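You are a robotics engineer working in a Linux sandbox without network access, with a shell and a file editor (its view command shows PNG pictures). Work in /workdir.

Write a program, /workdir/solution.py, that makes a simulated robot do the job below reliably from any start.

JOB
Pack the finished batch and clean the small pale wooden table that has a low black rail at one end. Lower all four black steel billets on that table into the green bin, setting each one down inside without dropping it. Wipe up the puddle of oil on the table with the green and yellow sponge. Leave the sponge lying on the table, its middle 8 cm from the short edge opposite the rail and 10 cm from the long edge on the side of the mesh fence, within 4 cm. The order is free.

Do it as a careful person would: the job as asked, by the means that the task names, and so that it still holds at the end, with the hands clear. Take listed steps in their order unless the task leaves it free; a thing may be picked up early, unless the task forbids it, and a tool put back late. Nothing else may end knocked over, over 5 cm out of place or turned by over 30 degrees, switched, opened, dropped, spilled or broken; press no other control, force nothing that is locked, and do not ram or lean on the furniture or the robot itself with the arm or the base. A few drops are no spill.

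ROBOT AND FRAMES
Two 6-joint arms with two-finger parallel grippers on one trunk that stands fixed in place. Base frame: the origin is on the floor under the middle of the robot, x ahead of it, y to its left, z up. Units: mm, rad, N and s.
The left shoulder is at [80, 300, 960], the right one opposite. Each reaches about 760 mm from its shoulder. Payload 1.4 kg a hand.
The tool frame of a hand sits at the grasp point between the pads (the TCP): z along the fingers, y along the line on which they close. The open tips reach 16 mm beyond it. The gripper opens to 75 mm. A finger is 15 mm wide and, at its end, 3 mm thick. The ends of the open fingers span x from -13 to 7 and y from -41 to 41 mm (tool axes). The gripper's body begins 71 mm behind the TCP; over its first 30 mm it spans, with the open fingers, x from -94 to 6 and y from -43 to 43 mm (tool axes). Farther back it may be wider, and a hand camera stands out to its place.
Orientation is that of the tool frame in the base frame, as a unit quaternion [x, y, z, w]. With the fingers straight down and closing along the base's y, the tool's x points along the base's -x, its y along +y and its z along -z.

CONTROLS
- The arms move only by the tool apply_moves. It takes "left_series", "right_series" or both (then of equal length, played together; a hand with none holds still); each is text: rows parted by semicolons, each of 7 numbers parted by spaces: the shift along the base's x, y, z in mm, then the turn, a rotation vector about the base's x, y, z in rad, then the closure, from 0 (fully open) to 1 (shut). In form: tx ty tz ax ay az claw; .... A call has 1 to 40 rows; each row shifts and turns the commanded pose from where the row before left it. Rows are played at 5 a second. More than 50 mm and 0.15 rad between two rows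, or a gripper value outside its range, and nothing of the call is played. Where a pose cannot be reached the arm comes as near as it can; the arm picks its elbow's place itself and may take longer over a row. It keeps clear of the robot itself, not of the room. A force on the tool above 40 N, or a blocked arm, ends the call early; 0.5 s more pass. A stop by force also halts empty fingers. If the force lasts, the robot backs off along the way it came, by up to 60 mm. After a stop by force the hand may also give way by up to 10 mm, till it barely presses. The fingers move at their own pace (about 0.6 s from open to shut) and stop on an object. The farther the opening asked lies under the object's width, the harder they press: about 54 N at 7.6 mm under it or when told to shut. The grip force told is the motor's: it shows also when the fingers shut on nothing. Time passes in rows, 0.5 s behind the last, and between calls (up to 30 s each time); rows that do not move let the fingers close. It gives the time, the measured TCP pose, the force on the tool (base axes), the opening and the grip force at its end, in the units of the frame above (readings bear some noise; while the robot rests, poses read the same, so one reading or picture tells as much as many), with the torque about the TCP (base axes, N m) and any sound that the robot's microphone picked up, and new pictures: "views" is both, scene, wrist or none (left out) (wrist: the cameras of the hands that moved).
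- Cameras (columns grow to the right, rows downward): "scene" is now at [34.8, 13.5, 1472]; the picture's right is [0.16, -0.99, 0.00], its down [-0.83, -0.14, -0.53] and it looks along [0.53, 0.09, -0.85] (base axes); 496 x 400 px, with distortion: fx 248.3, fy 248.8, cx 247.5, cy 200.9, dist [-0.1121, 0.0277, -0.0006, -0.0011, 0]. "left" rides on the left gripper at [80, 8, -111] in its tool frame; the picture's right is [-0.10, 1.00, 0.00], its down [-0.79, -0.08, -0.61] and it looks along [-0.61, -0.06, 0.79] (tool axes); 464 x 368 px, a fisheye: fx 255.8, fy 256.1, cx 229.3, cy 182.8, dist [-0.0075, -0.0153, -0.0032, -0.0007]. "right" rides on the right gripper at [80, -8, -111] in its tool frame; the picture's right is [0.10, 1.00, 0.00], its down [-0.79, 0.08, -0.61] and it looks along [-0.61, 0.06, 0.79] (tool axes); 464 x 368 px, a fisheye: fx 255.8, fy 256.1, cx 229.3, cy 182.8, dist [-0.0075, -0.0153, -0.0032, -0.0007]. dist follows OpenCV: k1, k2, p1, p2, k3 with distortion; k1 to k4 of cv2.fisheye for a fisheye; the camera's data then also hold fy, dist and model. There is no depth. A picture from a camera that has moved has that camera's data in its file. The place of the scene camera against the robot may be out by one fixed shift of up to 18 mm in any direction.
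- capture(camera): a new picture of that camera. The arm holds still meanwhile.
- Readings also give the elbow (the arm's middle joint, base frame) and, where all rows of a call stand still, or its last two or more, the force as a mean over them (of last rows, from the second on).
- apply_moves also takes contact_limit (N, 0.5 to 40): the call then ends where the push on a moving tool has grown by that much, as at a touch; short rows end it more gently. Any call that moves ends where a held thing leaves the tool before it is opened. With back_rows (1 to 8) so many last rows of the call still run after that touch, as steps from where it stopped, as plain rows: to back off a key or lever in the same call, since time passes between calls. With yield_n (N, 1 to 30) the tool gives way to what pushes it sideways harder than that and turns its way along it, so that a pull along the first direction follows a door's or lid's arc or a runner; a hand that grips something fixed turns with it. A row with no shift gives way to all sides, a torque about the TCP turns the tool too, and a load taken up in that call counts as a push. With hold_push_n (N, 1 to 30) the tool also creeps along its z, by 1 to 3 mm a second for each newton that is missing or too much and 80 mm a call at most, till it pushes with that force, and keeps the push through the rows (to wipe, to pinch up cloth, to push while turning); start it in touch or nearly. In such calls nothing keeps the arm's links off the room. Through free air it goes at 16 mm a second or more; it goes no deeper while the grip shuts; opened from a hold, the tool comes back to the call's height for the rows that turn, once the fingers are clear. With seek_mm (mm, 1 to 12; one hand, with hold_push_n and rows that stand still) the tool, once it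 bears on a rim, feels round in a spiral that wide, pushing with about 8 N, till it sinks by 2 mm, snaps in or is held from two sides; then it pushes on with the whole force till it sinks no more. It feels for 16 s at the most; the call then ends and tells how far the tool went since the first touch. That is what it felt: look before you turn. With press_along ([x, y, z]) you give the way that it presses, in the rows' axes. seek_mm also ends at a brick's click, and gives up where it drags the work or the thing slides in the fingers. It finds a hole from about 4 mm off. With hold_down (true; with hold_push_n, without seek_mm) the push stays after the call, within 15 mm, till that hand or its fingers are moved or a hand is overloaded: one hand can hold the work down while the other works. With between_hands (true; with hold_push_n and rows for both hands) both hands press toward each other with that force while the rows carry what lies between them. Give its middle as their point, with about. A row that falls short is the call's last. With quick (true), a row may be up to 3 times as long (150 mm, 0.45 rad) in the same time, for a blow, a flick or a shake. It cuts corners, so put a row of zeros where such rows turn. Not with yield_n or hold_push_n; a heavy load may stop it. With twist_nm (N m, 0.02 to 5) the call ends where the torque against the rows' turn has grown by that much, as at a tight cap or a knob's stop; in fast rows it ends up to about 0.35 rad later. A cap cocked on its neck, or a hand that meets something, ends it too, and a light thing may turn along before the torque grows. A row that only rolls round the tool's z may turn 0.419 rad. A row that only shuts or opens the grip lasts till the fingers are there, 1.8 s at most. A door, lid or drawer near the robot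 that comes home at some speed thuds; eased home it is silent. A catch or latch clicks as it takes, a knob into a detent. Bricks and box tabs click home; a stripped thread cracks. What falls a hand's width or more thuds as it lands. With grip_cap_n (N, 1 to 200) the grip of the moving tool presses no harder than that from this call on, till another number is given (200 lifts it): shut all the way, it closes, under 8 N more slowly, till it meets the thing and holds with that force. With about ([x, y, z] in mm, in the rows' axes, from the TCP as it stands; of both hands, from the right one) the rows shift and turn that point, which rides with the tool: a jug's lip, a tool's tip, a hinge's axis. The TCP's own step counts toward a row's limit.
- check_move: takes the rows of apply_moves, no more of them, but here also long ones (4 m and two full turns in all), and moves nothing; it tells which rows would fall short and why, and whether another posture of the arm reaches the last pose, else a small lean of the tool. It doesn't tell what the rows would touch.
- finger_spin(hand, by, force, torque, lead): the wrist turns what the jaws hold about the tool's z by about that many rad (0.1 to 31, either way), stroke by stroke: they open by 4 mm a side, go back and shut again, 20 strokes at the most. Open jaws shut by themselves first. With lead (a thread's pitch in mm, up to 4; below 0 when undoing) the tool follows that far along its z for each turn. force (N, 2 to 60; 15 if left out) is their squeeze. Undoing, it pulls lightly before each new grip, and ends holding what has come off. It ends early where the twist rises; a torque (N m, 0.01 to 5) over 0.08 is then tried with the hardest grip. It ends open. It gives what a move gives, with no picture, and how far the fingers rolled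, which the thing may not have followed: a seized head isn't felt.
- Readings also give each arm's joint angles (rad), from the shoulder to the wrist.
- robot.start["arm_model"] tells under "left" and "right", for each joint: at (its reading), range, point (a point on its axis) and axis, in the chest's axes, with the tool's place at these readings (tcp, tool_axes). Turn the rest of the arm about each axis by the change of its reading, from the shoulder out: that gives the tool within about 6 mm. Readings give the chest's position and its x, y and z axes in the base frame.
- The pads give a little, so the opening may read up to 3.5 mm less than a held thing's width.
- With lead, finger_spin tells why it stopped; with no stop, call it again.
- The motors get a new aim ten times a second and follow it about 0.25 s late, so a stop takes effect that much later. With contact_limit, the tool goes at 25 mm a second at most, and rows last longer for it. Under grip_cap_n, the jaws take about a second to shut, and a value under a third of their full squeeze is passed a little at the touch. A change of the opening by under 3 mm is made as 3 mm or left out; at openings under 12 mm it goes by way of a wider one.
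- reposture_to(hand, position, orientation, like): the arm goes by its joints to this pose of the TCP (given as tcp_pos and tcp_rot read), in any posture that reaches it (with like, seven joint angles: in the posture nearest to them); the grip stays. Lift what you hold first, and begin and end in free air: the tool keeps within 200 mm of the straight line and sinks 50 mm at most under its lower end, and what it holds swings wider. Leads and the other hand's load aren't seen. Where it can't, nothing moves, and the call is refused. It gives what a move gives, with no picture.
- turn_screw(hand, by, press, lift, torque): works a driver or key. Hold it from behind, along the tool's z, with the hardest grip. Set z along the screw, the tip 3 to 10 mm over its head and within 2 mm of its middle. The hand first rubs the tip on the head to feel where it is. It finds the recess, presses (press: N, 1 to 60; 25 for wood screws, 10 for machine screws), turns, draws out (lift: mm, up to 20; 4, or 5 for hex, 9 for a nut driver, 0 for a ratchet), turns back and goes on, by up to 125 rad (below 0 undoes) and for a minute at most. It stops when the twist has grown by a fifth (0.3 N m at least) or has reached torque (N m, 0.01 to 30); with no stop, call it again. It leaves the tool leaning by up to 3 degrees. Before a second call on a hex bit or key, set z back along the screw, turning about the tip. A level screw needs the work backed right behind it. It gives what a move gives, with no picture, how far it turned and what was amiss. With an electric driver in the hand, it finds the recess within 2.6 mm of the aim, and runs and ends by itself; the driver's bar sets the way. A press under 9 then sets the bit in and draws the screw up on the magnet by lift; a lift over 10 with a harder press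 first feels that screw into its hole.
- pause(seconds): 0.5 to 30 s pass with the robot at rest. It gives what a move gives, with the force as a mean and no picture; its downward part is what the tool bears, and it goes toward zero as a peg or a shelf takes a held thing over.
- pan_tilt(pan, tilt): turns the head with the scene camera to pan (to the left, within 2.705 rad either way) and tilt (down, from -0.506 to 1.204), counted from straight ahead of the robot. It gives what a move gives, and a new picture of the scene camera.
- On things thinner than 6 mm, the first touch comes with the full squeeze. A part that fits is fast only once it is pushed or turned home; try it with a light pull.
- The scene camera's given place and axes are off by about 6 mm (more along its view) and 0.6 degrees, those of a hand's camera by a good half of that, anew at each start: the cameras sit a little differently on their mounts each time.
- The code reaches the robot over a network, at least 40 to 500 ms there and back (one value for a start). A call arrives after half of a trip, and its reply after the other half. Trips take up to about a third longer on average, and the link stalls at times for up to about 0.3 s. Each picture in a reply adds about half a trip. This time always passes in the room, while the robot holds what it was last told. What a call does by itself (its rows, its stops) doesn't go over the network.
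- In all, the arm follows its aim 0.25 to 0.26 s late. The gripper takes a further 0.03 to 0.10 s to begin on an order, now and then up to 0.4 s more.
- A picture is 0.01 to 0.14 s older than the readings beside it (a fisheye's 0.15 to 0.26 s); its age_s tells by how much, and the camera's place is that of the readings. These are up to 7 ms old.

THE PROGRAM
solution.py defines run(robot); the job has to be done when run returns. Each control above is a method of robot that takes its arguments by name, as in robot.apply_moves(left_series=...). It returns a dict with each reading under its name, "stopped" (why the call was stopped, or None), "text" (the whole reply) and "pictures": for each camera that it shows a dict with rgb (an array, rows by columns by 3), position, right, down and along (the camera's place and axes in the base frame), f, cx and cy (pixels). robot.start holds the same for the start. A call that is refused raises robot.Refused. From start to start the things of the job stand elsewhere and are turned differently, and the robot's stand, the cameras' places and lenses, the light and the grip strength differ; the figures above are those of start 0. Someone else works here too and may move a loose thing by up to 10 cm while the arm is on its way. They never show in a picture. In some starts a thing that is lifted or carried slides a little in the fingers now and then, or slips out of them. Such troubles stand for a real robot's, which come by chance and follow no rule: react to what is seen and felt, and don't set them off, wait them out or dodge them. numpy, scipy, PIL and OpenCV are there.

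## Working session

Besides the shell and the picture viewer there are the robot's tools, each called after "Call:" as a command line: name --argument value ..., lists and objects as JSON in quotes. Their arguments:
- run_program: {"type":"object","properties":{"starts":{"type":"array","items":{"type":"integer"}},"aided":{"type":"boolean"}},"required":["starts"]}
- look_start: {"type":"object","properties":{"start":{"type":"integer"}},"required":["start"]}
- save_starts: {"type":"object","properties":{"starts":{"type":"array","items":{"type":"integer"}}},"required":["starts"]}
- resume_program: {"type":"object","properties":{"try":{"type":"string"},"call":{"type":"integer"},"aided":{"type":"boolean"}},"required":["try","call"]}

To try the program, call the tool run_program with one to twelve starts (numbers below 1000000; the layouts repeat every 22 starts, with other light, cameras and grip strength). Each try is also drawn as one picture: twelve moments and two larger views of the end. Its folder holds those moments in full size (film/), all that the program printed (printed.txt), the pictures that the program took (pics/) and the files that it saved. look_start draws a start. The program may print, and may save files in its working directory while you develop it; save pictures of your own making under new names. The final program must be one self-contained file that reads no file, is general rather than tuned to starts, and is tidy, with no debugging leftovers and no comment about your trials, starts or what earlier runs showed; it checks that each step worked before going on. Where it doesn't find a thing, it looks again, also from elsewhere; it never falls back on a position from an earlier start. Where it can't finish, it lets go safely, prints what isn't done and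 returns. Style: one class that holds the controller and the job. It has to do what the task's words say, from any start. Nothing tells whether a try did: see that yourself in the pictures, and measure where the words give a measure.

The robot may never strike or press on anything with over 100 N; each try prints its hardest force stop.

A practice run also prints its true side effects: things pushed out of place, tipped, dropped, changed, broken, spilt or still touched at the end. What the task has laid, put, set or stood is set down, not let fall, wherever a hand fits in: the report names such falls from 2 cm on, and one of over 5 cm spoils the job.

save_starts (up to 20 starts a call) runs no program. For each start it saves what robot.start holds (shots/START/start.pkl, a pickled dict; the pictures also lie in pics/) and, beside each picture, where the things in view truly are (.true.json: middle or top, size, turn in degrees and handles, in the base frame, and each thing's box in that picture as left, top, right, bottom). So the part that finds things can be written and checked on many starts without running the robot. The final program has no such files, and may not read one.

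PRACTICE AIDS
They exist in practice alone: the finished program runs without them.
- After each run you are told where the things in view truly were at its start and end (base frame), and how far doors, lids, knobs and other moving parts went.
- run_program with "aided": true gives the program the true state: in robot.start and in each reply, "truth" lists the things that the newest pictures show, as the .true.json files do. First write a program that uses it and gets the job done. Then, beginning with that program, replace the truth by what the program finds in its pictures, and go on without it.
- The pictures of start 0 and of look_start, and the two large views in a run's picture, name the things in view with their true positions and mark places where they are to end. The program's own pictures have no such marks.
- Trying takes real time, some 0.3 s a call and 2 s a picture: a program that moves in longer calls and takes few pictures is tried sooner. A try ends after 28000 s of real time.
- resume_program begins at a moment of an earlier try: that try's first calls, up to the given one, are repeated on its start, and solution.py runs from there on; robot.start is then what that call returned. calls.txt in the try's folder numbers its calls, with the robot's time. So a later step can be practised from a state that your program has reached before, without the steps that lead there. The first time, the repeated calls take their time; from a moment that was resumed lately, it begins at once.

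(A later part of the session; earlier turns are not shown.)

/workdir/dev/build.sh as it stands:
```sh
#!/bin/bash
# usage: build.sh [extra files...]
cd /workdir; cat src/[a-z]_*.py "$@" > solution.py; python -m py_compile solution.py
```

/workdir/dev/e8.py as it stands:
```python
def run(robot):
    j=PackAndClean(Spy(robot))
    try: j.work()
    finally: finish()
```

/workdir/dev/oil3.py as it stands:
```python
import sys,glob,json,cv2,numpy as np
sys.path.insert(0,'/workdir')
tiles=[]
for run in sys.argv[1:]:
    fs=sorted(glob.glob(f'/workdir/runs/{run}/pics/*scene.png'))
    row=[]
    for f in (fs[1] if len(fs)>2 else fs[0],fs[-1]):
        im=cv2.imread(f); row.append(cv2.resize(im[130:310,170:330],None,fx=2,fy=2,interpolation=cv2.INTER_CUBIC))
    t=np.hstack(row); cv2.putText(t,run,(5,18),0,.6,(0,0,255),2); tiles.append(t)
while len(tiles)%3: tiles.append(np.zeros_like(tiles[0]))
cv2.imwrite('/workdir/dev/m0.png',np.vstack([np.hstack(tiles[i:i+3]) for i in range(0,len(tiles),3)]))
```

View /workdir/dev/m0.png

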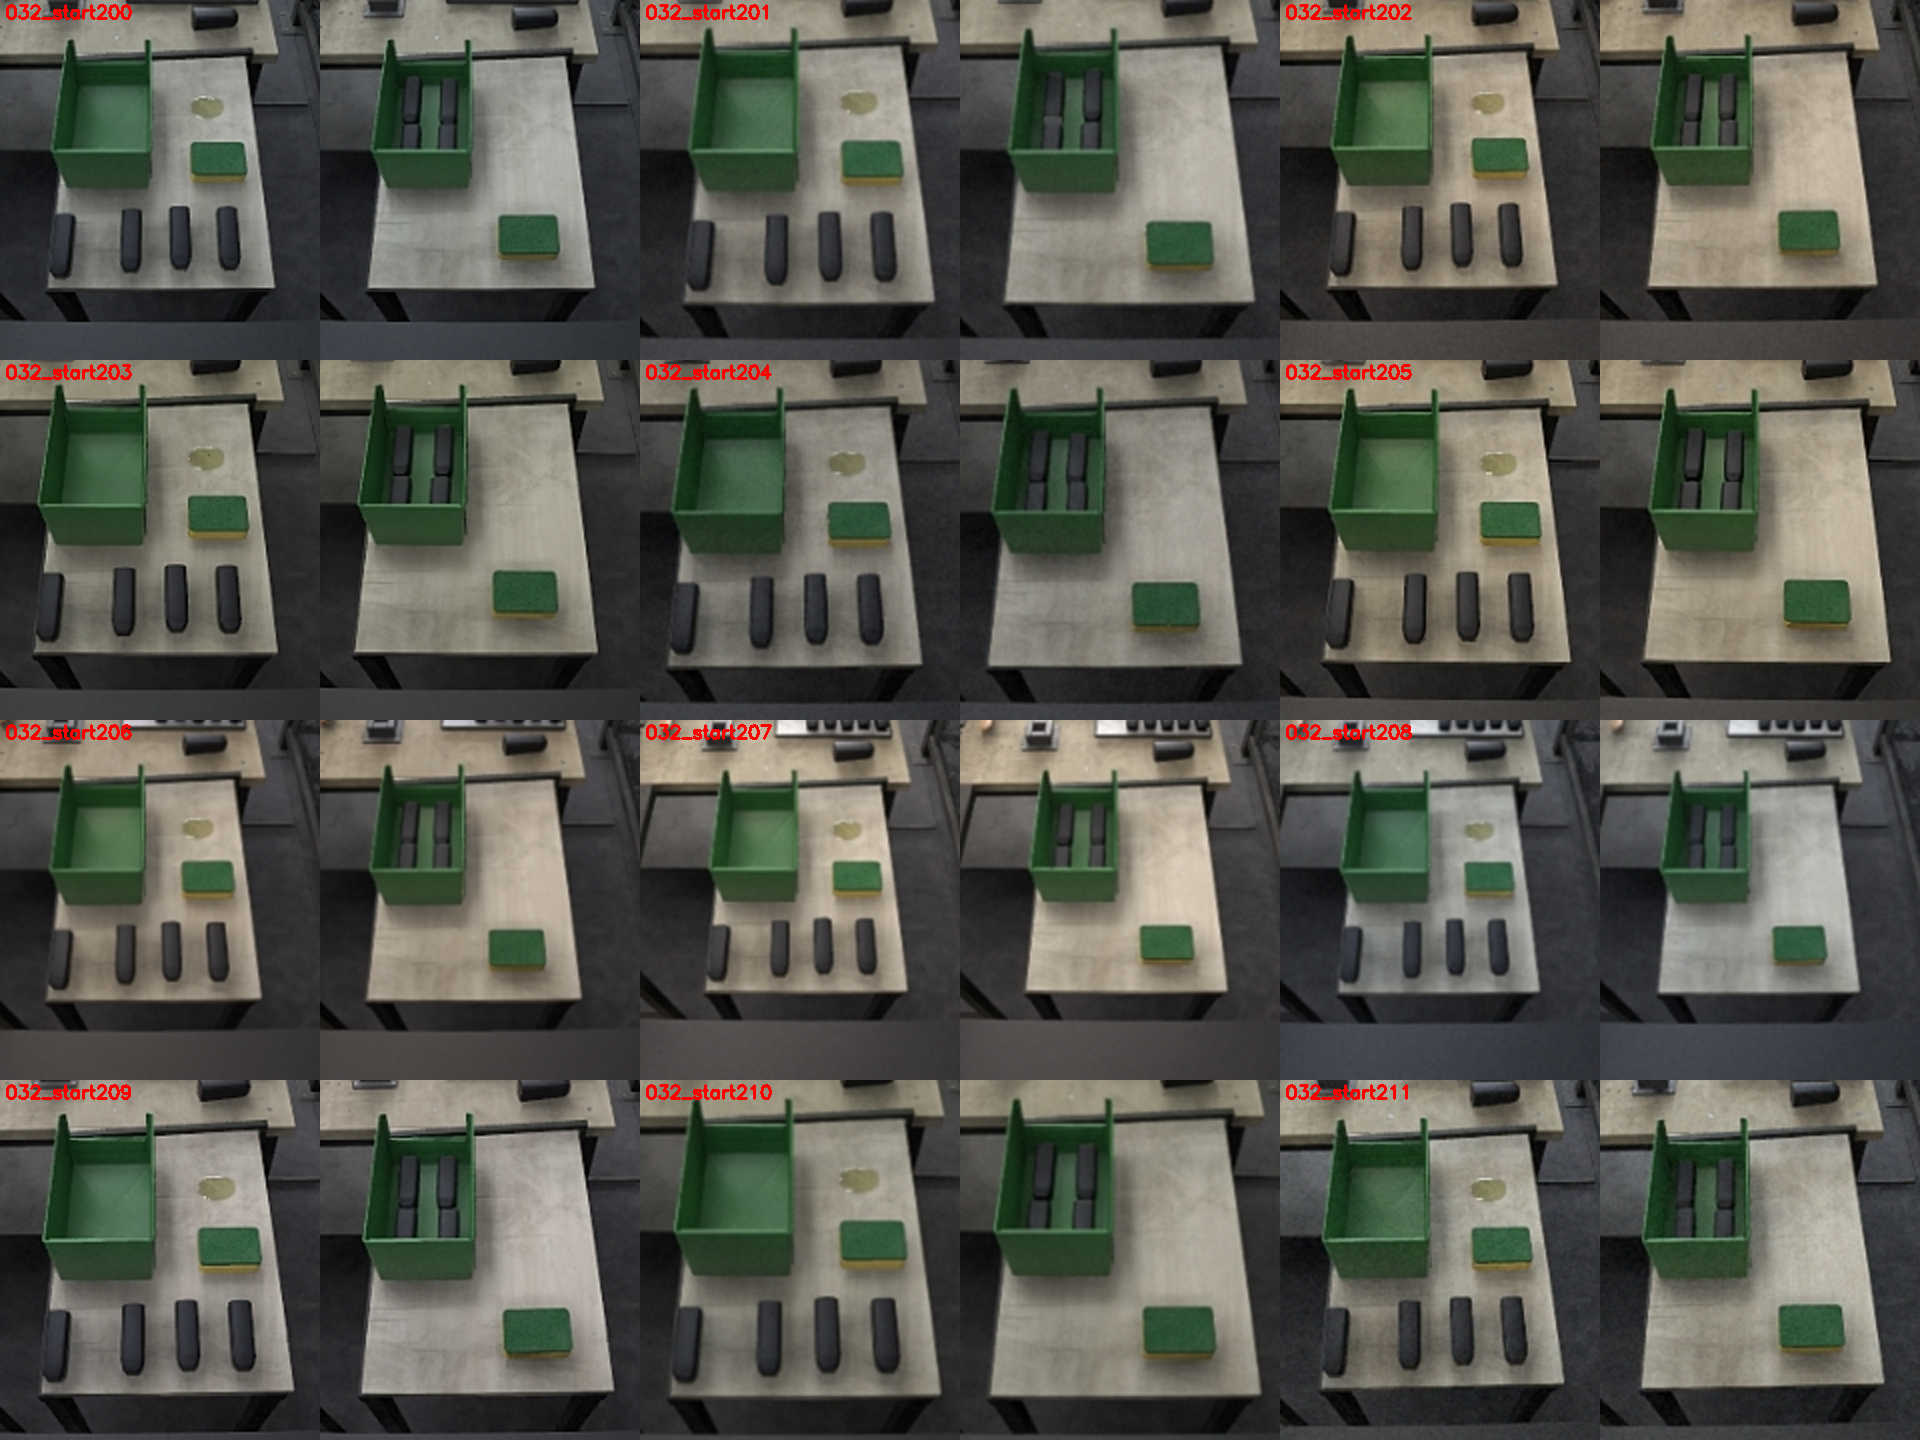

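Call:
run_program --starts '[212,213,214,215,216,217,218,219,220,221,241,263]'

```text
start 212: the program ran to its end; ended at 393 s after 306 calls; force stops 0; side effects: none; picture: runs/033_start212/film.png
truly, at the start (base frame, mm): ground steel billet middle [319.0, -117.0, 736.0], turned 90.0 degrees; pass bin middle [530.0, 80.0, 782.0], turned 90.0 degrees; ground steel billet middle [321.0, -41.0, 736.0], turned 90.0 degrees; ground steel billet middle [316.0, 36.0, 736.0], turned 90.0 degrees; ground steel billet middle [306.0, 143.0, 736.0], turned 90.0 degrees; sponge middle [460.0, -110.0, 736.0]; billet table top [455.0, -12.0, 720.0], turned 90.0 degrees; short T-handle hex key middle [631.0, -458.0, 902.0], turned 125.0 degrees; bent T-handle hex key middle [687.0, -460.0, 872.0], turned 110.0 degrees; crumpled white rag middle [608.0, -525.0, 1040.0], its own corners [[645.0, -573.0, 1012.0], [654.0, -511.0, 1016.0], [584.0, -498.0, 1012.0], [573.0, -541.0, 1018.0]], 43% lying open; spare clamp jaw middle [581.0, -472.0, 1141.0], turned 88.0 degrees; spare clamp jaw middle [611.0, -515.0, 1156.0], turned 98.0 degrees; long T-handle hex key middle [759.0, -453.0, 827.0], turned 102.0 degrees; spare clamp jaw middle [592.0, -560.0, 1152.0], turned 125.0 degrees
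truly, at the end (base frame, mm): ground steel billet middle [584.0, 47.0, 740.0], turned 90.0 degrees; pass bin middle [530.0, 80.0, 782.0], turned 90.0 degrees; ground steel billet middle [589.0, 111.0, 740.0], turned 89.0 degrees; ground steel billet middle [477.0, 114.0, 740.0], turned 90.0 degrees; ground steel billet middle [476.0, 48.0, 740.0], turned 90.0 degrees; sponge middle [323.0, -83.0, 736.0]; billet table top [455.0, -12.0, 720.0], turned 90.0 degrees; short T-handle hex key middle [631.0, -458.0, 902.0], turned 125.0 degrees; crumpled white rag middle [608.0, -525.0, 1040.0], its own corners [[645.0, -573.0, 1012.0], [654.0, -511.0, 1016.0], [584.0, -498.0, 1012.0], [573.0, -541.0, 1018.0]], 43% lying open; spare clamp jaw middle [581.0, -472.0, 1141.0], turned 88.0 degrees; bent T-handle hex key middle [687.0, -460.0, 872.0], turned 110.0 degrees; spare clamp jaw middle [611.0, -515.0, 1156.0], turned 98.0 degrees; spare clamp jaw middle [592.0, -560.0, 1152.0], turned 125.0 degrees

start 213: the program ran to its end; ended at 395 s after 298 calls; force stops 0; side effects: none; picture: runs/033_start213/film.png
truly, at the start (base frame, mm): ground steel billet middle [319.0, -117.0, 736.0], turned 90.0 degrees; pass bin middle [530.0, 80.0, 782.0], turned 90.0 degrees; ground steel billet middle [321.0, -41.0, 736.0], turned 90.0 degrees; ground steel billet middle [316.0, 36.0, 736.0], turned 90.0 degrees; ground steel billet middle [306.0, 143.0, 736.0], turned 90.0 degrees; sponge middle [460.0, -110.0, 736.0]; billet table top [455.0, -12.0, 720.0], turned 90.0 degrees; short T-handle hex key middle [631.0, -458.0, 902.0], turned 125.0 degrees; bent T-handle hex key middle [687.0, -460.0, 872.0], turned 110.0 degrees; crumpled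 white rag middle [608.0, -525.0, 1040.0], its own corners [[645.0, -573.0, 1012.0], [654.0, -511.0, 1016.0], [584.0, -498.0, 1012.0], [573.0, -541.0, 1018.0]], 43% lying open; spare clamp jaw middle [581.0, -472.0, 1141.0], turned 88.0 degrees; long T-handle hex key middle [759.0, -453.0, 827.0], turned 102.0 degrees; spare clamp jaw middle [611.0, -515.0, 1156.0], turned 98.0 degrees; spare clamp jaw middle [592.0, -560.0, 1152.0], turned 125.0 degrees
truly, at the end (base frame, mm): ground steel billet middle [580.0, 47.0, 740.0], turned 90.0 degrees; pass bin middle [530.0, 80.0, 782.0], turned 90.0 degrees; ground steel billet middle [590.0, 113.0, 740.0], turned 90.0 degrees; ground steel billet middle [477.0, 49.0, 740.0], turned 90.0 degrees; ground steel billet middle [477.0, 115.0, 740.0], turned 90.0 degrees; sponge middle [322.0, -83.0, 736.0]; billet table top [455.0, -12.0, 720.0], turned 90.0 degrees; short T-handle hex key middle [631.0, -458.0, 902.0], turned 125.0 degrees; crumpled white rag middle [608.0, -525.0, 1040.0], its own corners [[645.0, -573.0, 1012.0], [654.0, -511.0, 1016.0], [584.0, -498.0, 1012.0], [573.0, -541.0, 1018.0]], 43% lying open; spare clamp jaw middle [581.0, -472.0, 1141.0], turned 88.0 degrees; bent T-handle hex key middle [687.0, -460.0, 872.0], turned 110.0 degrees; spare clamp jaw middle [611.0, -515.0, 1156.0], turned 98.0 degrees; spare clamp jaw middle [592.0, -560.0, 1152.0], turned 125.0 degrees

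start 214: the program ran to its end; ended at 335 s after 267 calls; force stops 0; side effects: none; picture: runs/033_start214/film.png
truly, at the start (base frame, mm): ground steel billet middle [319.0, -117.0, 736.0], turned 90.0 degrees; pass bin middle [530.0, 80.0, 782.0], turned 90.0 degrees; ground steel billet middle [321.0, -41.0, 736.0], turned 90.0 degrees; ground steel billet middle [316.0, 36.0, 736.0], turned 90.0 degrees; ground steel billet middle [306.0, 143.0, 736.0], turned 90.0 degrees; sponge middle [460.0, -110.0, 736.0]; billet table top [455.0, -12.0, 720.0], turned 90.0 degrees; short T-handle hex key middle [631.0, -458.0, 902.0], turned 125.0 degrees; bent T-handle hex key middle [687.0, -460.0, 872.0], turned 110.0 degrees; crumpled white rag middle [608.0, -525.0, 1040.0], its own corners [[645.0, -573.0, 1012.0], [654.0, -511.0, 1016.0], [584.0, -498.0, 1012.0], [573.0, -541.0, 1018.0]], 43% lying open; spare clamp jaw middle [581.0, -472.0, 1141.0], turned 88.0 degrees; long T-handle hex key middle [759.0, -453.0, 827.0], turned 102.0 degrees; spare clamp jaw middle [611.0, -515.0, 1156.0], turned 98.0 degrees; spare clamp jaw middle [592.0, -560.0, 1152.0], turned 125.0 degrees
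truly, at the end (base frame, mm): ground steel billet middle [584.0, 47.0, 740.0], turned 92.0 degrees; pass bin middle [530.0, 80.0, 782.0], turned 90.0 degrees; ground steel billet middle [584.0, 111.0, 740.0], turned 89.0 degrees; ground steel billet middle [477.0, 49.0, 740.0], turned 90.0 degrees; ground steel billet middle [475.0, 114.0, 740.0], turned 90.0 degrees; sponge middle [321.0, -82.0, 736.0]; billet table top [455.0, -12.0, 720.0], turned 90.0 degrees; short T-handle hex key middle [631.0, -458.0, 902.0], turned 125.0 degrees; crumpled white rag middle [608.0, -525.0, 1040.0], its own corners [[645.0, -573.0, 1012.0], [654.0, -511.0, 1016.0], [584.0, -498.0, 1012.0], [573.0, -541.0, 1018.0]], 43% lying open; spare clamp jaw middle [581.0, -472.0, 1141.0], turned 88.0 degrees; bent T-handle hex key middle [687.0, -460.0, 872.0], turned 110.0 degrees; spare clamp jaw middle [611.0, -515.0, 1156.0], turned 98.0 degrees; spare clamp jaw middle [592.0, -560.0, 1152.0], turned 125.0 degrees

start 215: the program ran to its end; ended at 405 s after 338 calls; force stops 0; side effects: none; picture: runs/033_start215/film.png
truly, at the start (base frame, mm): ground steel billet middle [319.0, -117.0, 736.0], turned 90.0 degrees; pass bin middle [530.0, 80.0, 782.0], turned 90.0 degrees; ground steel billet middle [321.0, -41.0, 736.0], turned 90.0 degrees; ground steel billet middle [316.0, 36.0, 736.0], turned 90.0 degrees; ground steel billet middle [306.0, 143.0, 736.0], turned 90.0 degrees; sponge middle [460.0, -110.0, 736.0]; billet table top [455.0, -12.0, 720.0], turned 90.0 degrees; short T-handle hex key middle [631.0, -458.0, 902.0], turned 125.0 degrees; bent T-handle hex key middle [687.0, -460.0, 872.0], turned 110.0 degrees; crumpled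 white rag middle [608.0, -525.0, 1040.0], its own corners [[645.0, -573.0, 1012.0], [654.0, -511.0, 1016.0], [584.0, -498.0, 1012.0], [573.0, -541.0, 1018.0]], 43% lying open; spare clamp jaw middle [581.0, -472.0, 1141.0], turned 88.0 degrees; long T-handle hex key middle [759.0, -453.0, 827.0], turned 102.0 degrees; spare clamp jaw middle [611.0, -515.0, 1156.0], turned 98.0 degrees; spare clamp jaw middle [592.0, -560.0, 1152.0], turned 125.0 degrees
truly, at the end (base frame, mm): ground steel billet middle [584.0, 47.0, 740.0], turned 90.0 degrees; pass bin middle [530.0, 80.0, 782.0], turned 90.0 degrees; ground steel billet middle [580.0, 115.0, 740.0], turned 90.0 degrees; ground steel billet middle [477.0, 114.0, 740.0], turned 90.0 degrees; ground steel billet middle [477.0, 48.0, 740.0], turned 90.0 degrees; sponge middle [324.0, -83.0, 736.0]; billet table top [455.0, -12.0, 720.0], turned 90.0 degrees; short T-handle hex key middle [631.0, -458.0, 902.0], turned 125.0 degrees; spare clamp jaw middle [581.0, -472.0, 1141.0], turned 88.0 degrees; crumpled white rag middle [608.0, -525.0, 1040.0], its own corners [[645.0, -573.0, 1012.0], [654.0, -511.0, 1016.0], [584.0, -498.0, 1012.0], [573.0, -541.0, 1018.0]], 43% lying open; spare clamp jaw middle [611.0, -515.0, 1156.0], turned 98.0 degrees; bent T-handle hex key middle [687.0, -460.0, 872.0], turned 110.0 degrees; spare clamp jaw middle [592.0, -560.0, 1152.0], turned 125.0 degrees

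start 216: the program ran to its end; ended at 411 s after 310 calls; force stops 0; side effects: none; picture: runs/033_start216/film.png
truly, at the start (base frame, mm): ground steel billet middle [319.0, -117.0, 736.0], turned 90.0 degrees; pass bin middle [530.0, 80.0, 782.0], turned 90.0 degrees; ground steel billet middle [321.0, -41.0, 736.0], turned 90.0 degrees; ground steel billet middle [316.0, 36.0, 736.0], turned 90.0 degrees; ground steel billet middle [306.0, 143.0, 736.0], turned 90.0 degrees; sponge middle [460.0, -110.0, 736.0]; billet table top [455.0, -12.0, 720.0], turned 90.0 degrees; short T-handle hex key middle [631.0, -458.0, 902.0], turned 125.0 degrees; bent T-handle hex key middle [687.0, -460.0, 872.0], turned 110.0 degrees; crumpled white rag middle [608.0, -525.0, 1040.0], its own corners [[645.0, -573.0, 1012.0], [654.0, -511.0, 1016.0], [584.0, -498.0, 1012.0], [573.0, -541.0, 1018.0]], 43% lying open; long T-handle hex key middle [759.0, -453.0, 827.0], turned 102.0 degrees
truly, at the end (base frame, mm): ground steel billet middle [477.0, 48.0, 740.0], turned 90.0 degrees; pass bin middle [530.0, 80.0, 782.0], turned 90.0 degrees; ground steel billet middle [586.0, 113.0, 740.0], turned 90.0 degrees; ground steel billet middle [584.0, 50.0, 740.0], turned 91.0 degrees; ground steel billet middle [479.0, 111.0, 740.0], turned 90.0 degrees; sponge middle [326.0, -82.0, 736.0]; billet table top [455.0, -12.0, 720.0], turned 90.0 degrees; short T-handle hex key middle [631.0, -458.0, 902.0], turned 125.0 degrees; crumpled white rag middle [608.0, -525.0, 1040.0], its own corners [[645.0, -573.0, 1012.0], [654.0, -511.0, 1016.0], [584.0, -498.0, 1012.0], [573.0, -541.0, 1018.0]], 43% lying open; spare clamp jaw middle [581.0, -472.0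, 1141.0], turned 88.0 degrees; bent T-handle hex key middle [687.0, -460.0, 872.0], turned 110.0 degrees; spare clamp jaw middle [611.0, -515.0, 1156.0], turned 98.0 degrees; spare clamp jaw middle [592.0, -560.0, 1152.0], turned 125.0 degrees; long T-handle hex key middle [759.0, -453.0, 827.0], turned 102.0 degrees
Setback: the billet is no longer where it was.

start 217: the program ran to its end; ended at 517 s after 355 calls; force stops 0; side effects: none; picture: runs/033_start217/film.png
truly, at the start (base frame, mm): ground steel billet middle [319.0, -117.0, 736.0], turned 90.0 degrees; pass bin middle [530.0, 80.0, 782.0], turned 90.0 degrees; ground steel billet middle [321.0, -41.0, 736.0], turned 90.0 degrees; ground steel billet middle [316.0, 36.0, 736.0], turned 90.0 degrees; ground steel billet middle [306.0, 143.0, 736.0], turned 90.0 degrees; sponge middle [460.0, -110.0, 736.0]; billet table top [455.0, -12.0, 720.0], turned 90.0 degrees; short T-handle hex key middle [631.0, -458.0, 902.0], turned 125.0 degrees; bent T-handle hex key middle [687.0, -460.0, 872.0], turned 110.0 degrees; crumpled white rag middle [608.0, -525.0, 1040.0], its own corners [[645.0, -573.0, 1012.0], [654.0, -511.0, 1016.0], [584.0, -498.0, 1012.0], [573.0, -541.0, 1018.0]], 43% lying open; long T-handle hex key middle [759.0, -453.0, 827.0], turned 102.0 degrees
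truly, at the end (base frame, mm): ground steel billet middle [583.0, 47.0, 740.0], turned 91.0 degrees; pass bin middle [530.0, 80.0, 782.0], turned 90.0 degrees; ground steel billet middle [585.0, 115.0, 740.0], turned 90.0 degrees; ground steel billet middle [479.0, 114.0, 740.0], turned 90.0 degrees; ground steel billet middle [478.0, 48.0, 740.0], turned 90.0 degrees; sponge middle [323.0, -81.0, 736.0]; billet table top [455.0, -12.0, 720.0], turned 90.0 degrees; short T-handle hex key middle [631.0, -458.0, 902.0], turned 125.0 degrees; crumpled white rag middle [608.0, -525.0, 1040.0], its own corners [[645.0, -573.0, 1012.0], [654.0, -511.0, 1016.0], [584.0, -498.0, 1012.0], [573.0, -541.0, 1018.0]], 43% lying open; spare clamp jaw middle [581.0, -472.0, 1141.0], turned 88.0 degrees; bent T-handle hex key middle [687.0, -460.0, 872.0], turned 110.0 degrees; spare clamp jaw middle [611.0, -515.0, 1156.0], turned 98.0 degrees; spare clamp jaw middle [592.0, -560.0, 1152.0], turned 125.0 degrees
Setback: the billet is no longer where it was.

start 218: the program ran to its end; ended at 436 s after 303 calls; force stops 0; side effects: none; picture: runs/033_start218/film.png
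truly, at the start (base frame, mm): ground steel billet middle [319.0, -117.0, 736.0], turned 90.0 degrees; pass bin middle [530.0, 80.0, 782.0], turned 90.0 degrees; ground steel billet middle [321.0, -41.0, 736.0], turned 90.0 degrees; ground steel billet middle [316.0, 36.0, 736.0], turned 90.0 degrees; ground steel billet middle [306.0, 143.0, 736.0], turned 90.0 degrees; sponge middle [460.0, -110.0, 736.0]; billet table top [455.0, -12.0, 720.0], turned 90.0 degrees; short T-handle hex key middle [631.0, -458.0, 902.0], turned 125.0 degrees; bent T-handle hex key middle [687.0, -460.0, 872.0], turned 110.0 degrees; crumpled white rag middle [608.0, -525.0, 1040.0], its own corners [[645.0, -573.0, 1012.0], [654.0, -511.0, 1016.0], [584.0, -498.0, 1012.0], [573.0, -541.0, 1018.0]], 43% lying open; spare clamp jaw middle [581.0, -472.0, 1141.0], turned 88.0 degrees; long T-handle hex key middle [759.0, -453.0, 827.0], turned 102.0 degrees; spare clamp jaw middle [611.0, -515.0, 1156.0], turned 98.0 degrees
truly, at the end (base frame, mm): ground steel billet middle [583.0, 47.0, 740.0], turned 90.0 degrees; pass bin middle [530.0, 80.0, 782.0], turned 90.0 degrees; ground steel billet middle [584.0, 116.0, 740.0], turned 90.0 degrees; ground steel billet middle [475.0, 115.0, 740.0], turned 90.0 degrees; ground steel billet middle [476.0, 47.0, 740.0], turned 90.0 degrees; sponge middle [324.0, -83.0, 736.0]; billet table top [455.0, -12.0, 720.0], turned 90.0 degrees; short T-handle hex key middle [631.0, -458.0, 902.0], turned 125.0 degrees; crumpled white rag middle [608.0, -525.0, 1040.0], its own corners [[645.0, -573.0, 1012.0], [654.0, -511.0, 1016.0], [584.0, -498.0, 1012.0], [573.0, -541.0, 1018.0]], 43% lying open; spare clamp jaw middle [581.0, -472.0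, 1141.0], turned 88.0 degrees; bent T-handle hex key middle [687.0, -460.0, 872.0], turned 110.0 degrees; spare clamp jaw middle [611.0, -515.0, 1156.0], turned 98.0 degrees; spare clamp jaw middle [592.0, -560.0, 1152.0], turned 125.0 degrees

start 219: the program ran to its end; ended at 363 s after 295 calls; force stops 0; side effects: none; picture: runs/033_start219/film.png
truly, at the start (base frame, mm): ground steel billet middle [369.0, -167.0, 736.0], turned 90.0 degrees; pass bin middle [580.0, 30.0, 782.0], turned 90.0 degrees; ground steel billet middle [371.0, -91.0, 736.0], turned 90.0 degrees; ground steel billet middle [366.0, -14.0, 736.0], turned 90.0 degrees; ground steel billet middle [356.0, 93.0, 736.0], turned 90.0 degrees; sponge middle [510.0, -160.0, 736.0]; billet table top [505.0, -62.0, 720.0], turned 90.0 degrees; short T-handle hex key middle [681.0, -508.0, 902.0], turned 125.0 degrees; spare clamp jaw middle [631.0, -522.0, 1141.0], turned 88.0 degrees; crumpled white rag middle [658.0, -575.0, 1040.0], its own corners [[695.0, -623.0, 1012.0], [704.0, -561.0, 1016.0], [634.0, -548.0, 1012.0], [623.0, -591.0, 1018.0]], 43% lying open; bent T-handle hex key middle [737.0, -510.0, 872.0], turned 110.0 degrees
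truly, at the end (base frame, mm): ground steel billet middle [636.0, 64.0, 740.0], turned 90.0 degrees; pass bin middle [577.0, 31.0, 782.0], turned 90.0 degrees; ground steel billet middle [629.0, -8.0, 740.0], turned 89.0 degrees; ground steel billet middle [526.0, 61.0, 740.0], turned 89.0 degrees; ground steel billet middle [526.0, -2.0, 740.0], turned 90.0 degrees; sponge middle [377.0, -131.0, 736.0]; billet table top [505.0, -62.0, 720.0], turned 90.0 degrees; short T-handle hex key middle [681.0, -508.0, 902.0], turned 125.0 degrees; spare clamp jaw middle [631.0, -522.0, 1141.0], turned 88.0 degrees; crumpled white rag middle [658.0, -575.0, 1040.0], its own corners [[695.0, -623.0, 1012.0], [704.0, -561.0, 1016.0], [634.0, -548.0, 1012.0], [623.0, -591.0, 1018.0]], 43% lying open; spare clamp jaw middle [661.0, -565.0, 1156.0], turned 98.0 degrees; bent T-handle hex key middle [737.0, -510.0, 872.0], turned 110.0 degrees
Setback: left hand: stopped in row 6 (left hand): the arm was blocked; the commanded pose is now the measured one.
Setback: left hand: stopped in row 11 (left hand): the arm was blocked; the commanded pose is now the measured one.

start 220: the program ran to its end; ended at 522 s after 337 calls; force stops 0; side effects: none; picture: runs/033_start220/film.png
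truly, at the start (base frame, mm): ground steel billet middle [319.0, -117.0, 736.0], turned 90.0 degrees; pass bin middle [530.0, 80.0, 782.0], turned 90.0 degrees; ground steel billet middle [321.0, -41.0, 736.0], turned 90.0 degrees; ground steel billet middle [316.0, 36.0, 736.0], turned 90.0 degrees; ground steel billet middle [306.0, 143.0, 736.0], turned 90.0 degrees; sponge middle [460.0, -110.0, 736.0]; billet table top [455.0, -12.0, 720.0], turned 90.0 degrees; short T-handle hex key middle [631.0, -458.0, 902.0], turned 125.0 degrees; bent T-handle hex key middle [687.0, -460.0, 872.0], turned 110.0 degrees; crumpled white rag middle [608.0, -525.0, 1040.0], its own corners [[645.0, -573.0, 1012.0], [654.0, -511.0, 1016.0], [584.0, -498.0, 1012.0], [573.0, -541.0, 1018.0]], 43% lying open; spare clamp jaw middle [581.0, -472.0, 1141.0], turned 88.0 degrees; long T-handle hex key middle [759.0, -453.0, 827.0], turned 102.0 degrees; spare clamp jaw middle [611.0, -515.0, 1156.0], turned 98.0 degrees; spare clamp jaw middle [592.0, -560.0, 1152.0], turned 125.0 degrees
truly, at the end (base frame, mm): ground steel billet middle [584.0, 48.0, 740.0], turned 91.0 degrees; pass bin middle [530.0, 80.0, 782.0], turned 90.0 degrees; ground steel billet middle [587.0, 114.0, 740.0], turned 89.0 degrees; ground steel billet middle [480.0, 48.0, 740.0], turned 89.0 degrees; ground steel billet middle [477.0, 115.0, 740.0], turned 90.0 degrees; sponge middle [323.0, -80.0, 736.0]; billet table top [455.0, -12.0, 720.0], turned 90.0 degrees; short T-handle hex key middle [631.0, -458.0, 902.0], turned 125.0 degrees; crumpled white rag middle [608.0, -525.0, 1040.0], its own corners [[645.0, -573.0, 1012.0], [654.0, -511.0, 1016.0], [584.0, -498.0, 1012.0], [573.0, -541.0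, 1018.0]], 43% lying open; spare clamp jaw middle [581.0, -472.0, 1141.0], turned 88.0 degrees; bent T-handle hex key middle [687.0, -460.0, 872.0], turned 110.0 degrees; spare clamp jaw middle [611.0, -515.0, 1156.0], turned 98.0 degrees; spare clamp jaw middle [592.0, -560.0, 1152.0], turned 125.0 degrees

start 221: the program ran to its end; ended at 576 s after 385 calls; force stops 0; side effects: none; picture: runs/033_start221/film.png
truly, at the start (base frame, mm): ground steel billet middle [319.0, -117.0, 736.0], turned 90.0 degrees; pass bin middle [530.0, 80.0, 782.0], turned 90.0 degrees; ground steel billet middle [321.0, -41.0, 736.0], turned 90.0 degrees; ground steel billet middle [316.0, 36.0, 736.0], turned 90.0 degrees; ground steel billet middle [306.0, 143.0, 736.0], turned 90.0 degrees; sponge middle [460.0, -110.0, 736.0]; billet table top [455.0, -12.0, 720.0], turned 90.0 degrees
truly, at the end (base frame, mm): ground steel billet middle [587.0, 112.0, 740.0], turned 91.0 degrees; pass bin middle [530.0, 80.0, 782.0], turned 90.0 degrees; ground steel billet middle [475.0, 47.0, 740.0], turned 89.0 degrees; ground steel billet middle [477.0, 113.0, 740.0], turned 90.0 degrees; ground steel billet middle [583.0, 45.0, 740.0], turned 90.0 degrees; sponge middle [325.0, -80.0, 736.0]; billet table top [455.0, -12.0, 720.0], turned 90.0 degrees; short T-handle hex key middle [631.0, -458.0, 902.0], turned 125.0 degrees; crumpled white rag middle [608.0, -525.0, 1040.0], its own corners [[645.0, -573.0, 1012.0], [654.0, -511.0, 1016.0], [584.0, -498.0, 1012.0], [573.0, -541.0, 1018.0]], 43% lying open; spare clamp jaw middle [581.0, -472.0, 1141.0], turned 88.0 degrees; bent T-handle hex key middle [687.0, -460.0, 872.0], turned 110.0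 degrees; spare clamp jaw middle [611.0, -515.0, 1156.0], turned 98.0 degrees; spare clamp jaw middle [592.0, -560.0, 1152.0], turned 125.0 degrees
Setback: the billet is no longer where it was.

start 241: the program ran to its end; ended at 471 s after 303 calls; force stops 0; side effects: none; picture: runs/033_start241/film.png
truly, at the start (base frame, mm): ground steel billet middle [369.0, -167.0, 736.0], turned 90.0 degrees; pass bin middle [580.0, 30.0, 782.0], turned 90.0 degrees; ground steel billet middle [371.0, -91.0, 736.0], turned 90.0 degrees; ground steel billet middle [366.0, -14.0, 736.0], turned 90.0 degrees; ground steel billet middle [356.0, 93.0, 736.0], turned 90.0 degrees; sponge middle [510.0, -160.0, 736.0]; billet table top [505.0, -62.0, 720.0], turned 90.0 degrees
truly, at the end (base frame, mm): ground steel billet middle [530.0, -4.0, 740.0], turned 90.0 degrees; pass bin middle [580.0, 30.0, 782.0], turned 90.0 degrees; ground steel billet middle [635.0, -3.0, 740.0], turned 90.0 degrees; ground steel billet middle [638.0, 61.0, 740.0], turned 89.0 degrees; ground steel billet middle [527.0, 62.0, 740.0], turned 90.0 degrees; sponge middle [372.0, -130.0, 736.0]; billet table top [505.0, -62.0, 720.0], turned 90.0 degrees; short T-handle hex key middle [681.0, -508.0, 902.0], turned 125.0 degrees; crumpled white rag middle [658.0, -575.0, 1040.0], its own corners [[695.0, -623.0, 1012.0], [704.0, -561.0, 1016.0], [634.0, -548.0, 1012.0], [623.0, -591.0, 1018.0]], 43% lying open; spare clamp jaw middle [631.0, -522.0, 1141.0], turned 88.0 degrees; spare clamp jaw middle [661.0, -565.0, 1156.0], turned 98.0 degrees; bent T-handle hex key middle [737.0, -510.0, 872.0], turned 110.0 degrees

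start 263: the program ran to its end; ended at 410 s after 319 calls; force stops 0; side effects: none; picture: runs/033_start263/film.png
truly, at the start (base frame, mm): ground steel billet middle [369.0, -167.0, 736.0], turned 90.0 degrees; pass bin middle [580.0, 30.0, 782.0], turned 90.0 degrees; ground steel billet middle [371.0, -91.0, 736.0], turned 90.0 degrees; ground steel billet middle [366.0, -14.0, 736.0], turned 90.0 degrees; ground steel billet middle [356.0, 93.0, 736.0], turned 90.0 degrees; sponge middle [510.0, -160.0, 736.0]; billet table top [505.0, -62.0, 720.0], turned 90.0 degrees; short T-handle hex key middle [681.0, -508.0, 902.0], turned 125.0 degrees; spare clamp jaw middle [631.0, -522.0, 1141.0], turned 88.0 degrees; crumpled white rag middle [658.0, -575.0, 1040.0], its own corners [[695.0, -623.0, 1012.0], [704.0, -561.0, 1016.0], [634.0, -548.0, 1012.0], [623.0, -591.0, 1018.0]], 43% lying open; bent T-handle hex key middle [737.0, -510.0, 872.0], turned 110.0 degrees
truly, at the end (base frame, mm): ground steel billet middle [528.0, -4.0, 740.0], turned 89.0 degrees; pass bin middle [580.0, 30.0, 782.0], turned 90.0 degrees; ground steel billet middle [529.0, 61.0, 740.0], turned 90.0 degrees; ground steel billet middle [630.0, 64.0, 740.0], turned 91.0 degrees; ground steel billet middle [634.0, -6.0, 740.0], turned 89.0 degrees; sponge middle [374.0, -131.0, 736.0]; billet table top [505.0, -62.0, 720.0], turned 90.0 degrees; short T-handle hex key middle [681.0, -508.0, 902.0], turned 125.0 degrees; spare clamp jaw middle [631.0, -522.0, 1141.0], turned 88.0 degrees; crumpled white rag middle [658.0, -575.0, 1040.0], its own corners [[695.0, -623.0, 1012.0], [704.0, -561.0, 1016.0], [634.0, -548.0, 1012.0], [623.0, -591.0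, 1018.0]], 43% lying open; spare clamp jaw middle [661.0, -565.0, 1156.0], turned 98.0 degrees; spare clamp jaw middle [642.0, -610.0, 1152.0], turned 125.0 degrees; bent T-handle hex key middle [737.0, -510.0, 872.0], turned 110.0 degrees
Setback: the billet is no longer where it was.
```

```bash
cd /workdir && python dev/oil3.py $(cd runs; ls -d 033_start2*) && ls runs/033_start219 && grep -n "blocked" runs/033_start219/calls.txt | cut -c1-300; sed -n 1,5p runs/033_start219/calls.txt | cut -c1-300; cat dev/mont2.py
```

```text
calls.txt
film
film.png
pics
printed.txt
solution.py
1 0.1 s check_move
2 2.8 s apply_moves
3 2.9 s check_move
4 5.7 s apply_moves
5 6.8 s pan_tilt
import sys,glob,cv2,numpy as np
run,lo,hi=sys.argv[1],int(sys.argv[2]),int(sys.argv[3])
T=[]
for f in sorted(glob.glob(f'/workdir/runs/{run}/pics/*.png')):
    n=int(f.split('/')[-1][:3])
    if lo<=n<=hi:
        im=cv2.imread(f); im=(255*(im/255.)**.7).astype('uint8'); im=cv2.resize(im,(400,320)); cv2.putText(im,f.split('/')[-1][:-4],(5,18),0,.6,(0,0,255),2); T.append(im)
while len(T)%4: T.append(np.zeros_like(T[0]))
cv2.imwrite('/workdir/dev/m0.png',np.vstack([np.hstack(T[i:i+4]) for i in range(0,len(T),4)]))
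```

View /workdir/dev/m0.png

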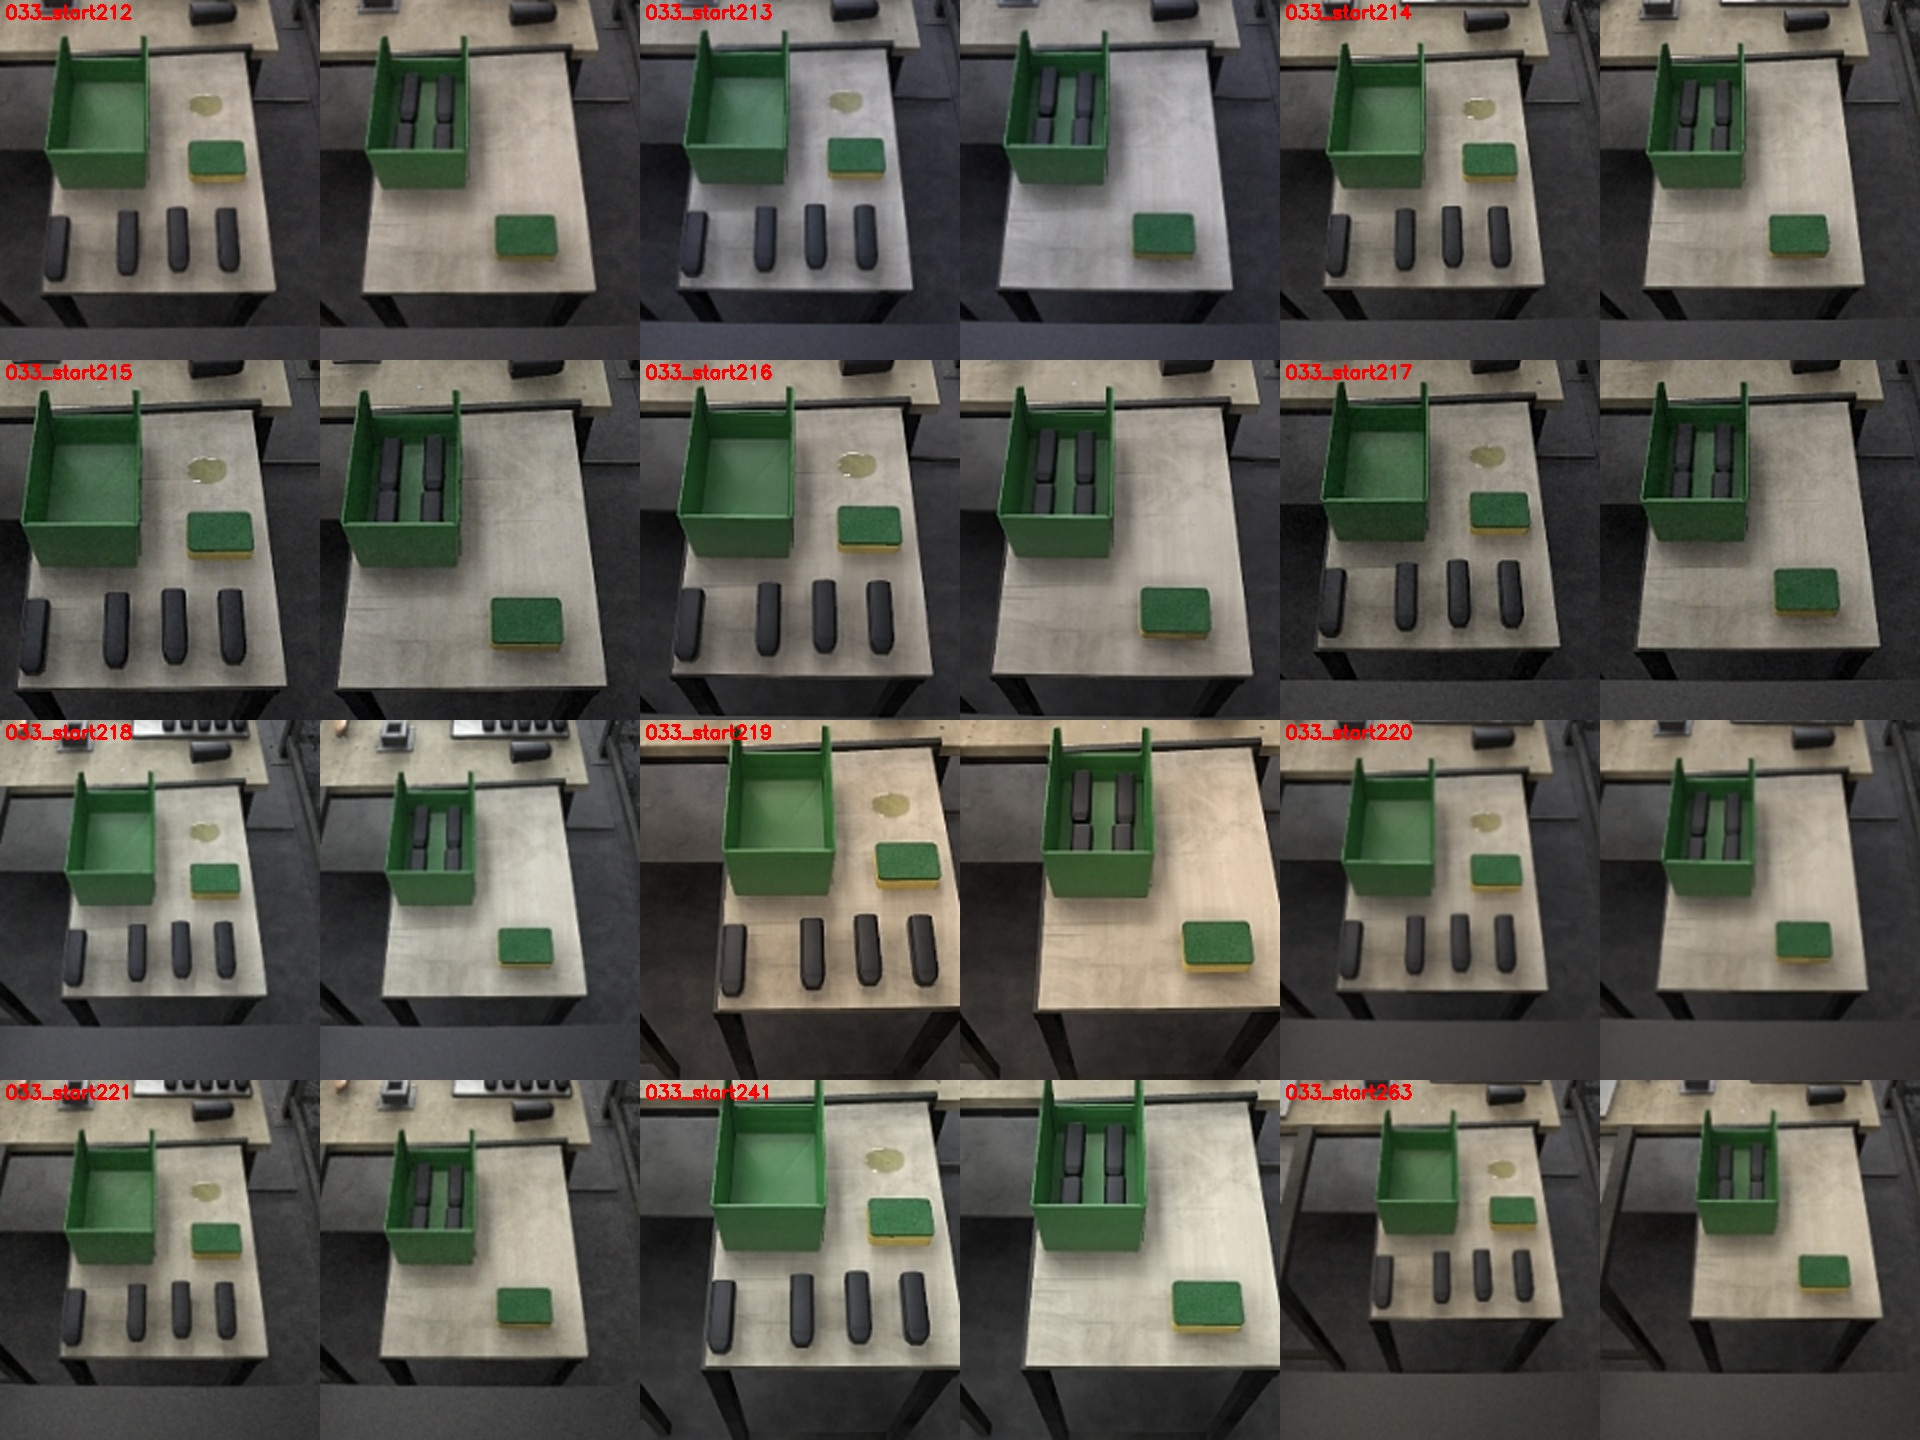

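```bash
cd /workdir && dev/build.sh dev/hooks.py dev/e8.py
```

```text
(no output)
```

Call:
run_program --starts '[219]' --aided true

```text
start 219: the program ran to its end; ended at 393 s after 320 calls; force stops 0; side effects: none; picture: runs/034_start219/film.png
truly, at the start (base frame, mm): ground steel billet middle [369.0, -167.0, 736.0], turned 90.0 degrees; pass bin middle [580.0, 30.0, 782.0], turned 90.0 degrees; ground steel billet middle [371.0, -91.0, 736.0], turned 90.0 degrees; ground steel billet middle [366.0, -14.0, 736.0], turned 90.0 degrees; ground steel billet middle [356.0, 93.0, 736.0], turned 90.0 degrees; sponge middle [510.0, -160.0, 736.0]; billet table top [505.0, -62.0, 720.0], turned 90.0 degrees; short T-handle hex key middle [681.0, -508.0, 902.0], turned 125.0 degrees; spare clamp jaw middle [631.0, -522.0, 1141.0], turned 88.0 degrees; crumpled white rag middle [658.0, -575.0, 1040.0], its own corners [[695.0, -623.0, 1012.0], [704.0, -561.0, 1016.0], [634.0, -548.0, 1012.0], [623.0, -591.0, 1018.0]], 43% lying open; bent T-handle hex key middle [737.0, -510.0, 872.0], turned 110.0 degrees
truly, at the end (base frame, mm): ground steel billet middle [637.0, 66.0, 740.0], turned 90.0 degrees; pass bin middle [580.0, 30.0, 782.0], turned 90.0 degrees; ground steel billet middle [530.0, -5.0, 740.0], turned 90.0 degrees; ground steel billet middle [631.0, -7.0, 740.0], turned 89.0 degrees; ground steel billet middle [530.0, 61.0, 740.0], turned 90.0 degrees; sponge middle [375.0, -132.0, 736.0]; billet table top [505.0, -62.0, 720.0], turned 90.0 degrees; short T-handle hex key middle [681.0, -508.0, 902.0], turned 125.0 degrees; crumpled white rag middle [658.0, -575.0, 1040.0], its own corners [[695.0, -623.0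, 1012.0], [704.0, -561.0, 1016.0], [634.0, -548.0, 1012.0], [623.0, -591.0, 1018.0]], 43% lying open; spare clamp jaw middle [631.0, -522.0, 1141.0], turned 88.0 degrees; spare clamp jaw middle [661.0, -565.0, 1156.0], turned 98.0 degrees; bent T-handle hex key middle [737.0, -510.0, 872.0], turned 110.0 degrees
Setback: the billet is no longer where it was.
```

```bash
cd /workdir && cp dev/bak/solution_032.py solution.py && cat runs/033_start219/printed.txt && python - <<'EOF'
import glob,json,numpy as np
np.set_printoptions(precision=2,suppress=True)
for f in sorted(glob.glob('runs/033_start219/pics/*.json')):
    d=json.load(open(f)); 
    n=int(f.split('/')[-1][:3])
    if n<75: print(f.split('/')[-1],np.array(d['position']),np.array(d['along']))
EOF
sed -n 20,125p runs/033_start219/calls.txt | awk '{printf "%s %s %s | ",$1,$2,$4}'
```

```text
Setback: left hand: stopped in row 6 (left hand): the arm was blocked; the commanded pose is now the measured one.
Setback: left hand: stopped in row 11 (left hand): the arm was blocked; the commanded pose is now the measured one.
000_left.json [316.9 310.5 996.4] [ 0.61 -0.05 -0.79]
000_right.json [ 316.4 -310.1  994.6] [ 0.61  0.05 -0.79]
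000_scene.json [  39.7  -13.8 1477.1] [ 0.58 -0.09 -0.81]
006_scene.json [  36.7   -0.  1472.8] [ 0.54  0.   -0.84]
011_right.json [ 258.5  -76.8 1039.2] [ 0.68  0.06 -0.73]
015_right.json [ 320.8 -136.1 1027.1] [ 0.69  0.05 -0.73]
023_left.json [ 256.8  -55.9 1037.9] [ 0.7  -0.08 -0.71]
027_left.json [ 319.1   16.9 1026.9] [ 0.69 -0.08 -0.72]
032_left.json [ 229.6 -161.7  873. ] [ 0.99 -0.07 -0.15]
039_left.json [ 224.  -167.4  809.3] [ 0.99 -0.07 -0.13]
044_left.json [ 224.5 -163.3  771.9] [ 0.99 -0.07 -0.14]
052_left.json [ 228.  -168.7  812. ] [ 0.99 -0.06 -0.13]
057_left.json [497.4  56.  929.6] [ 0.99 -0.02 -0.1 ]
062_left.json [498.   57.1 859.5] [ 0.99 -0.02 -0.12]
066_left.json [500.3  55.9 820.5] [ 0.99 -0.03 -0.12]
20 25.5 check_move | 21 28.3 apply_moves | 22 29.1 apply_moves | 23 29.1 capture | 24 31.1 check_move | 25 34.7 apply_moves | 26 35.5 apply_moves | 27 35.5 capture | 28 35.8 check_move | 29 37.5 apply_moves | 30 37.6 check_move | 31 40.4 apply_moves | 32 41.1 apply_moves | 33 41.2 capture | 34 41.6 check_move | 35 43.6 apply_moves | 36 44.4 apply_moves | 37 44.4 capture | 38 45.7 check_move | 39 47.4 apply_moves | 40 49.0 apply_moves | 41 49.1 check_move | 42 51.4 apply_moves | 43 52.2 apply_moves | 44 52.3 capture | 45 53.8 check_move | 46 59.8 apply_moves | 47 60.5 apply_moves | 48 60.6 capture | 49 61.5 check_move | 50 64.6 apply_moves | 51 65.4 apply_moves | 52 65.5 capture | 53 66.4 check_move | 54 68.3 apply_moves | 55 69.1 apply_moves | 56 69.2 capture | 57 69.4 check_move | 58 71.3 apply_moves | 59 71.4 check_move | 60 73.2 apply_moves | 61 73.2 check_move | 62 75.0 apply_moves | 63 77.0 apply_moves | 64 77.1 check_move | 65 79.5 apply_moves | 66 80.2 apply_moves | 67 80.3 capture | 68 82.5 check_move | 69 87.8 apply_moves | 70 88.5 apply_moves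 | 71 88.6 capture | 72 89.2 check_move | 73 90.9 apply_moves | 74 91.0 check_move | 75 94.0 apply_moves | 76 94.7 apply_moves | 77 94.8 capture | 78 95.0 check_move | 79 97.0 apply_moves | 80 97.8 apply_moves | 81 97.8 capture | 82 98.2 check_move | 83 100.0 apply_moves | 84 101.9 apply_moves | 85 102.0 check_move | 86 104.4 apply_moves | 87 105.2 apply_moves | 88 105.2 capture | 89 105.5 check_move | 90 110.7 apply_moves | 91 111.5 apply_moves | 92 111.5 capture | 93 112.7 check_move | 94 115.0 apply_moves | 95 115.0 check_move | 96 117.5 apply_moves | 97 118.3 apply_moves | 98 118.3 capture | 99 118.7 check_move | 100 121.4 apply_moves | 101 122.2 apply_moves | 102 122.3 capture | 103 123.4 check_move | 104 126.7 apply_moves | 105 126.7 check_move | 106 129.1 apply_moves | 107 129.8 apply_moves | 108 129.9 capture | 109 130.3 check_move | 110 133.1 apply_moves | 111 133.9 apply_moves | 112 133.9 capture | 113 135.1 check_move | 114 138.0 apply_moves | 115 138.8 apply_moves | 116 138.9 capture | 117 140.0 check_move | 118 142.2 apply_moves | 119 142.9 apply_moves | 120 143.0 capture | 121 143.9 check_move | 122 145.6 apply_moves | 123 145.7 check_move | 124 147.5 apply_moves | 125 147.6 check_move | 
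```

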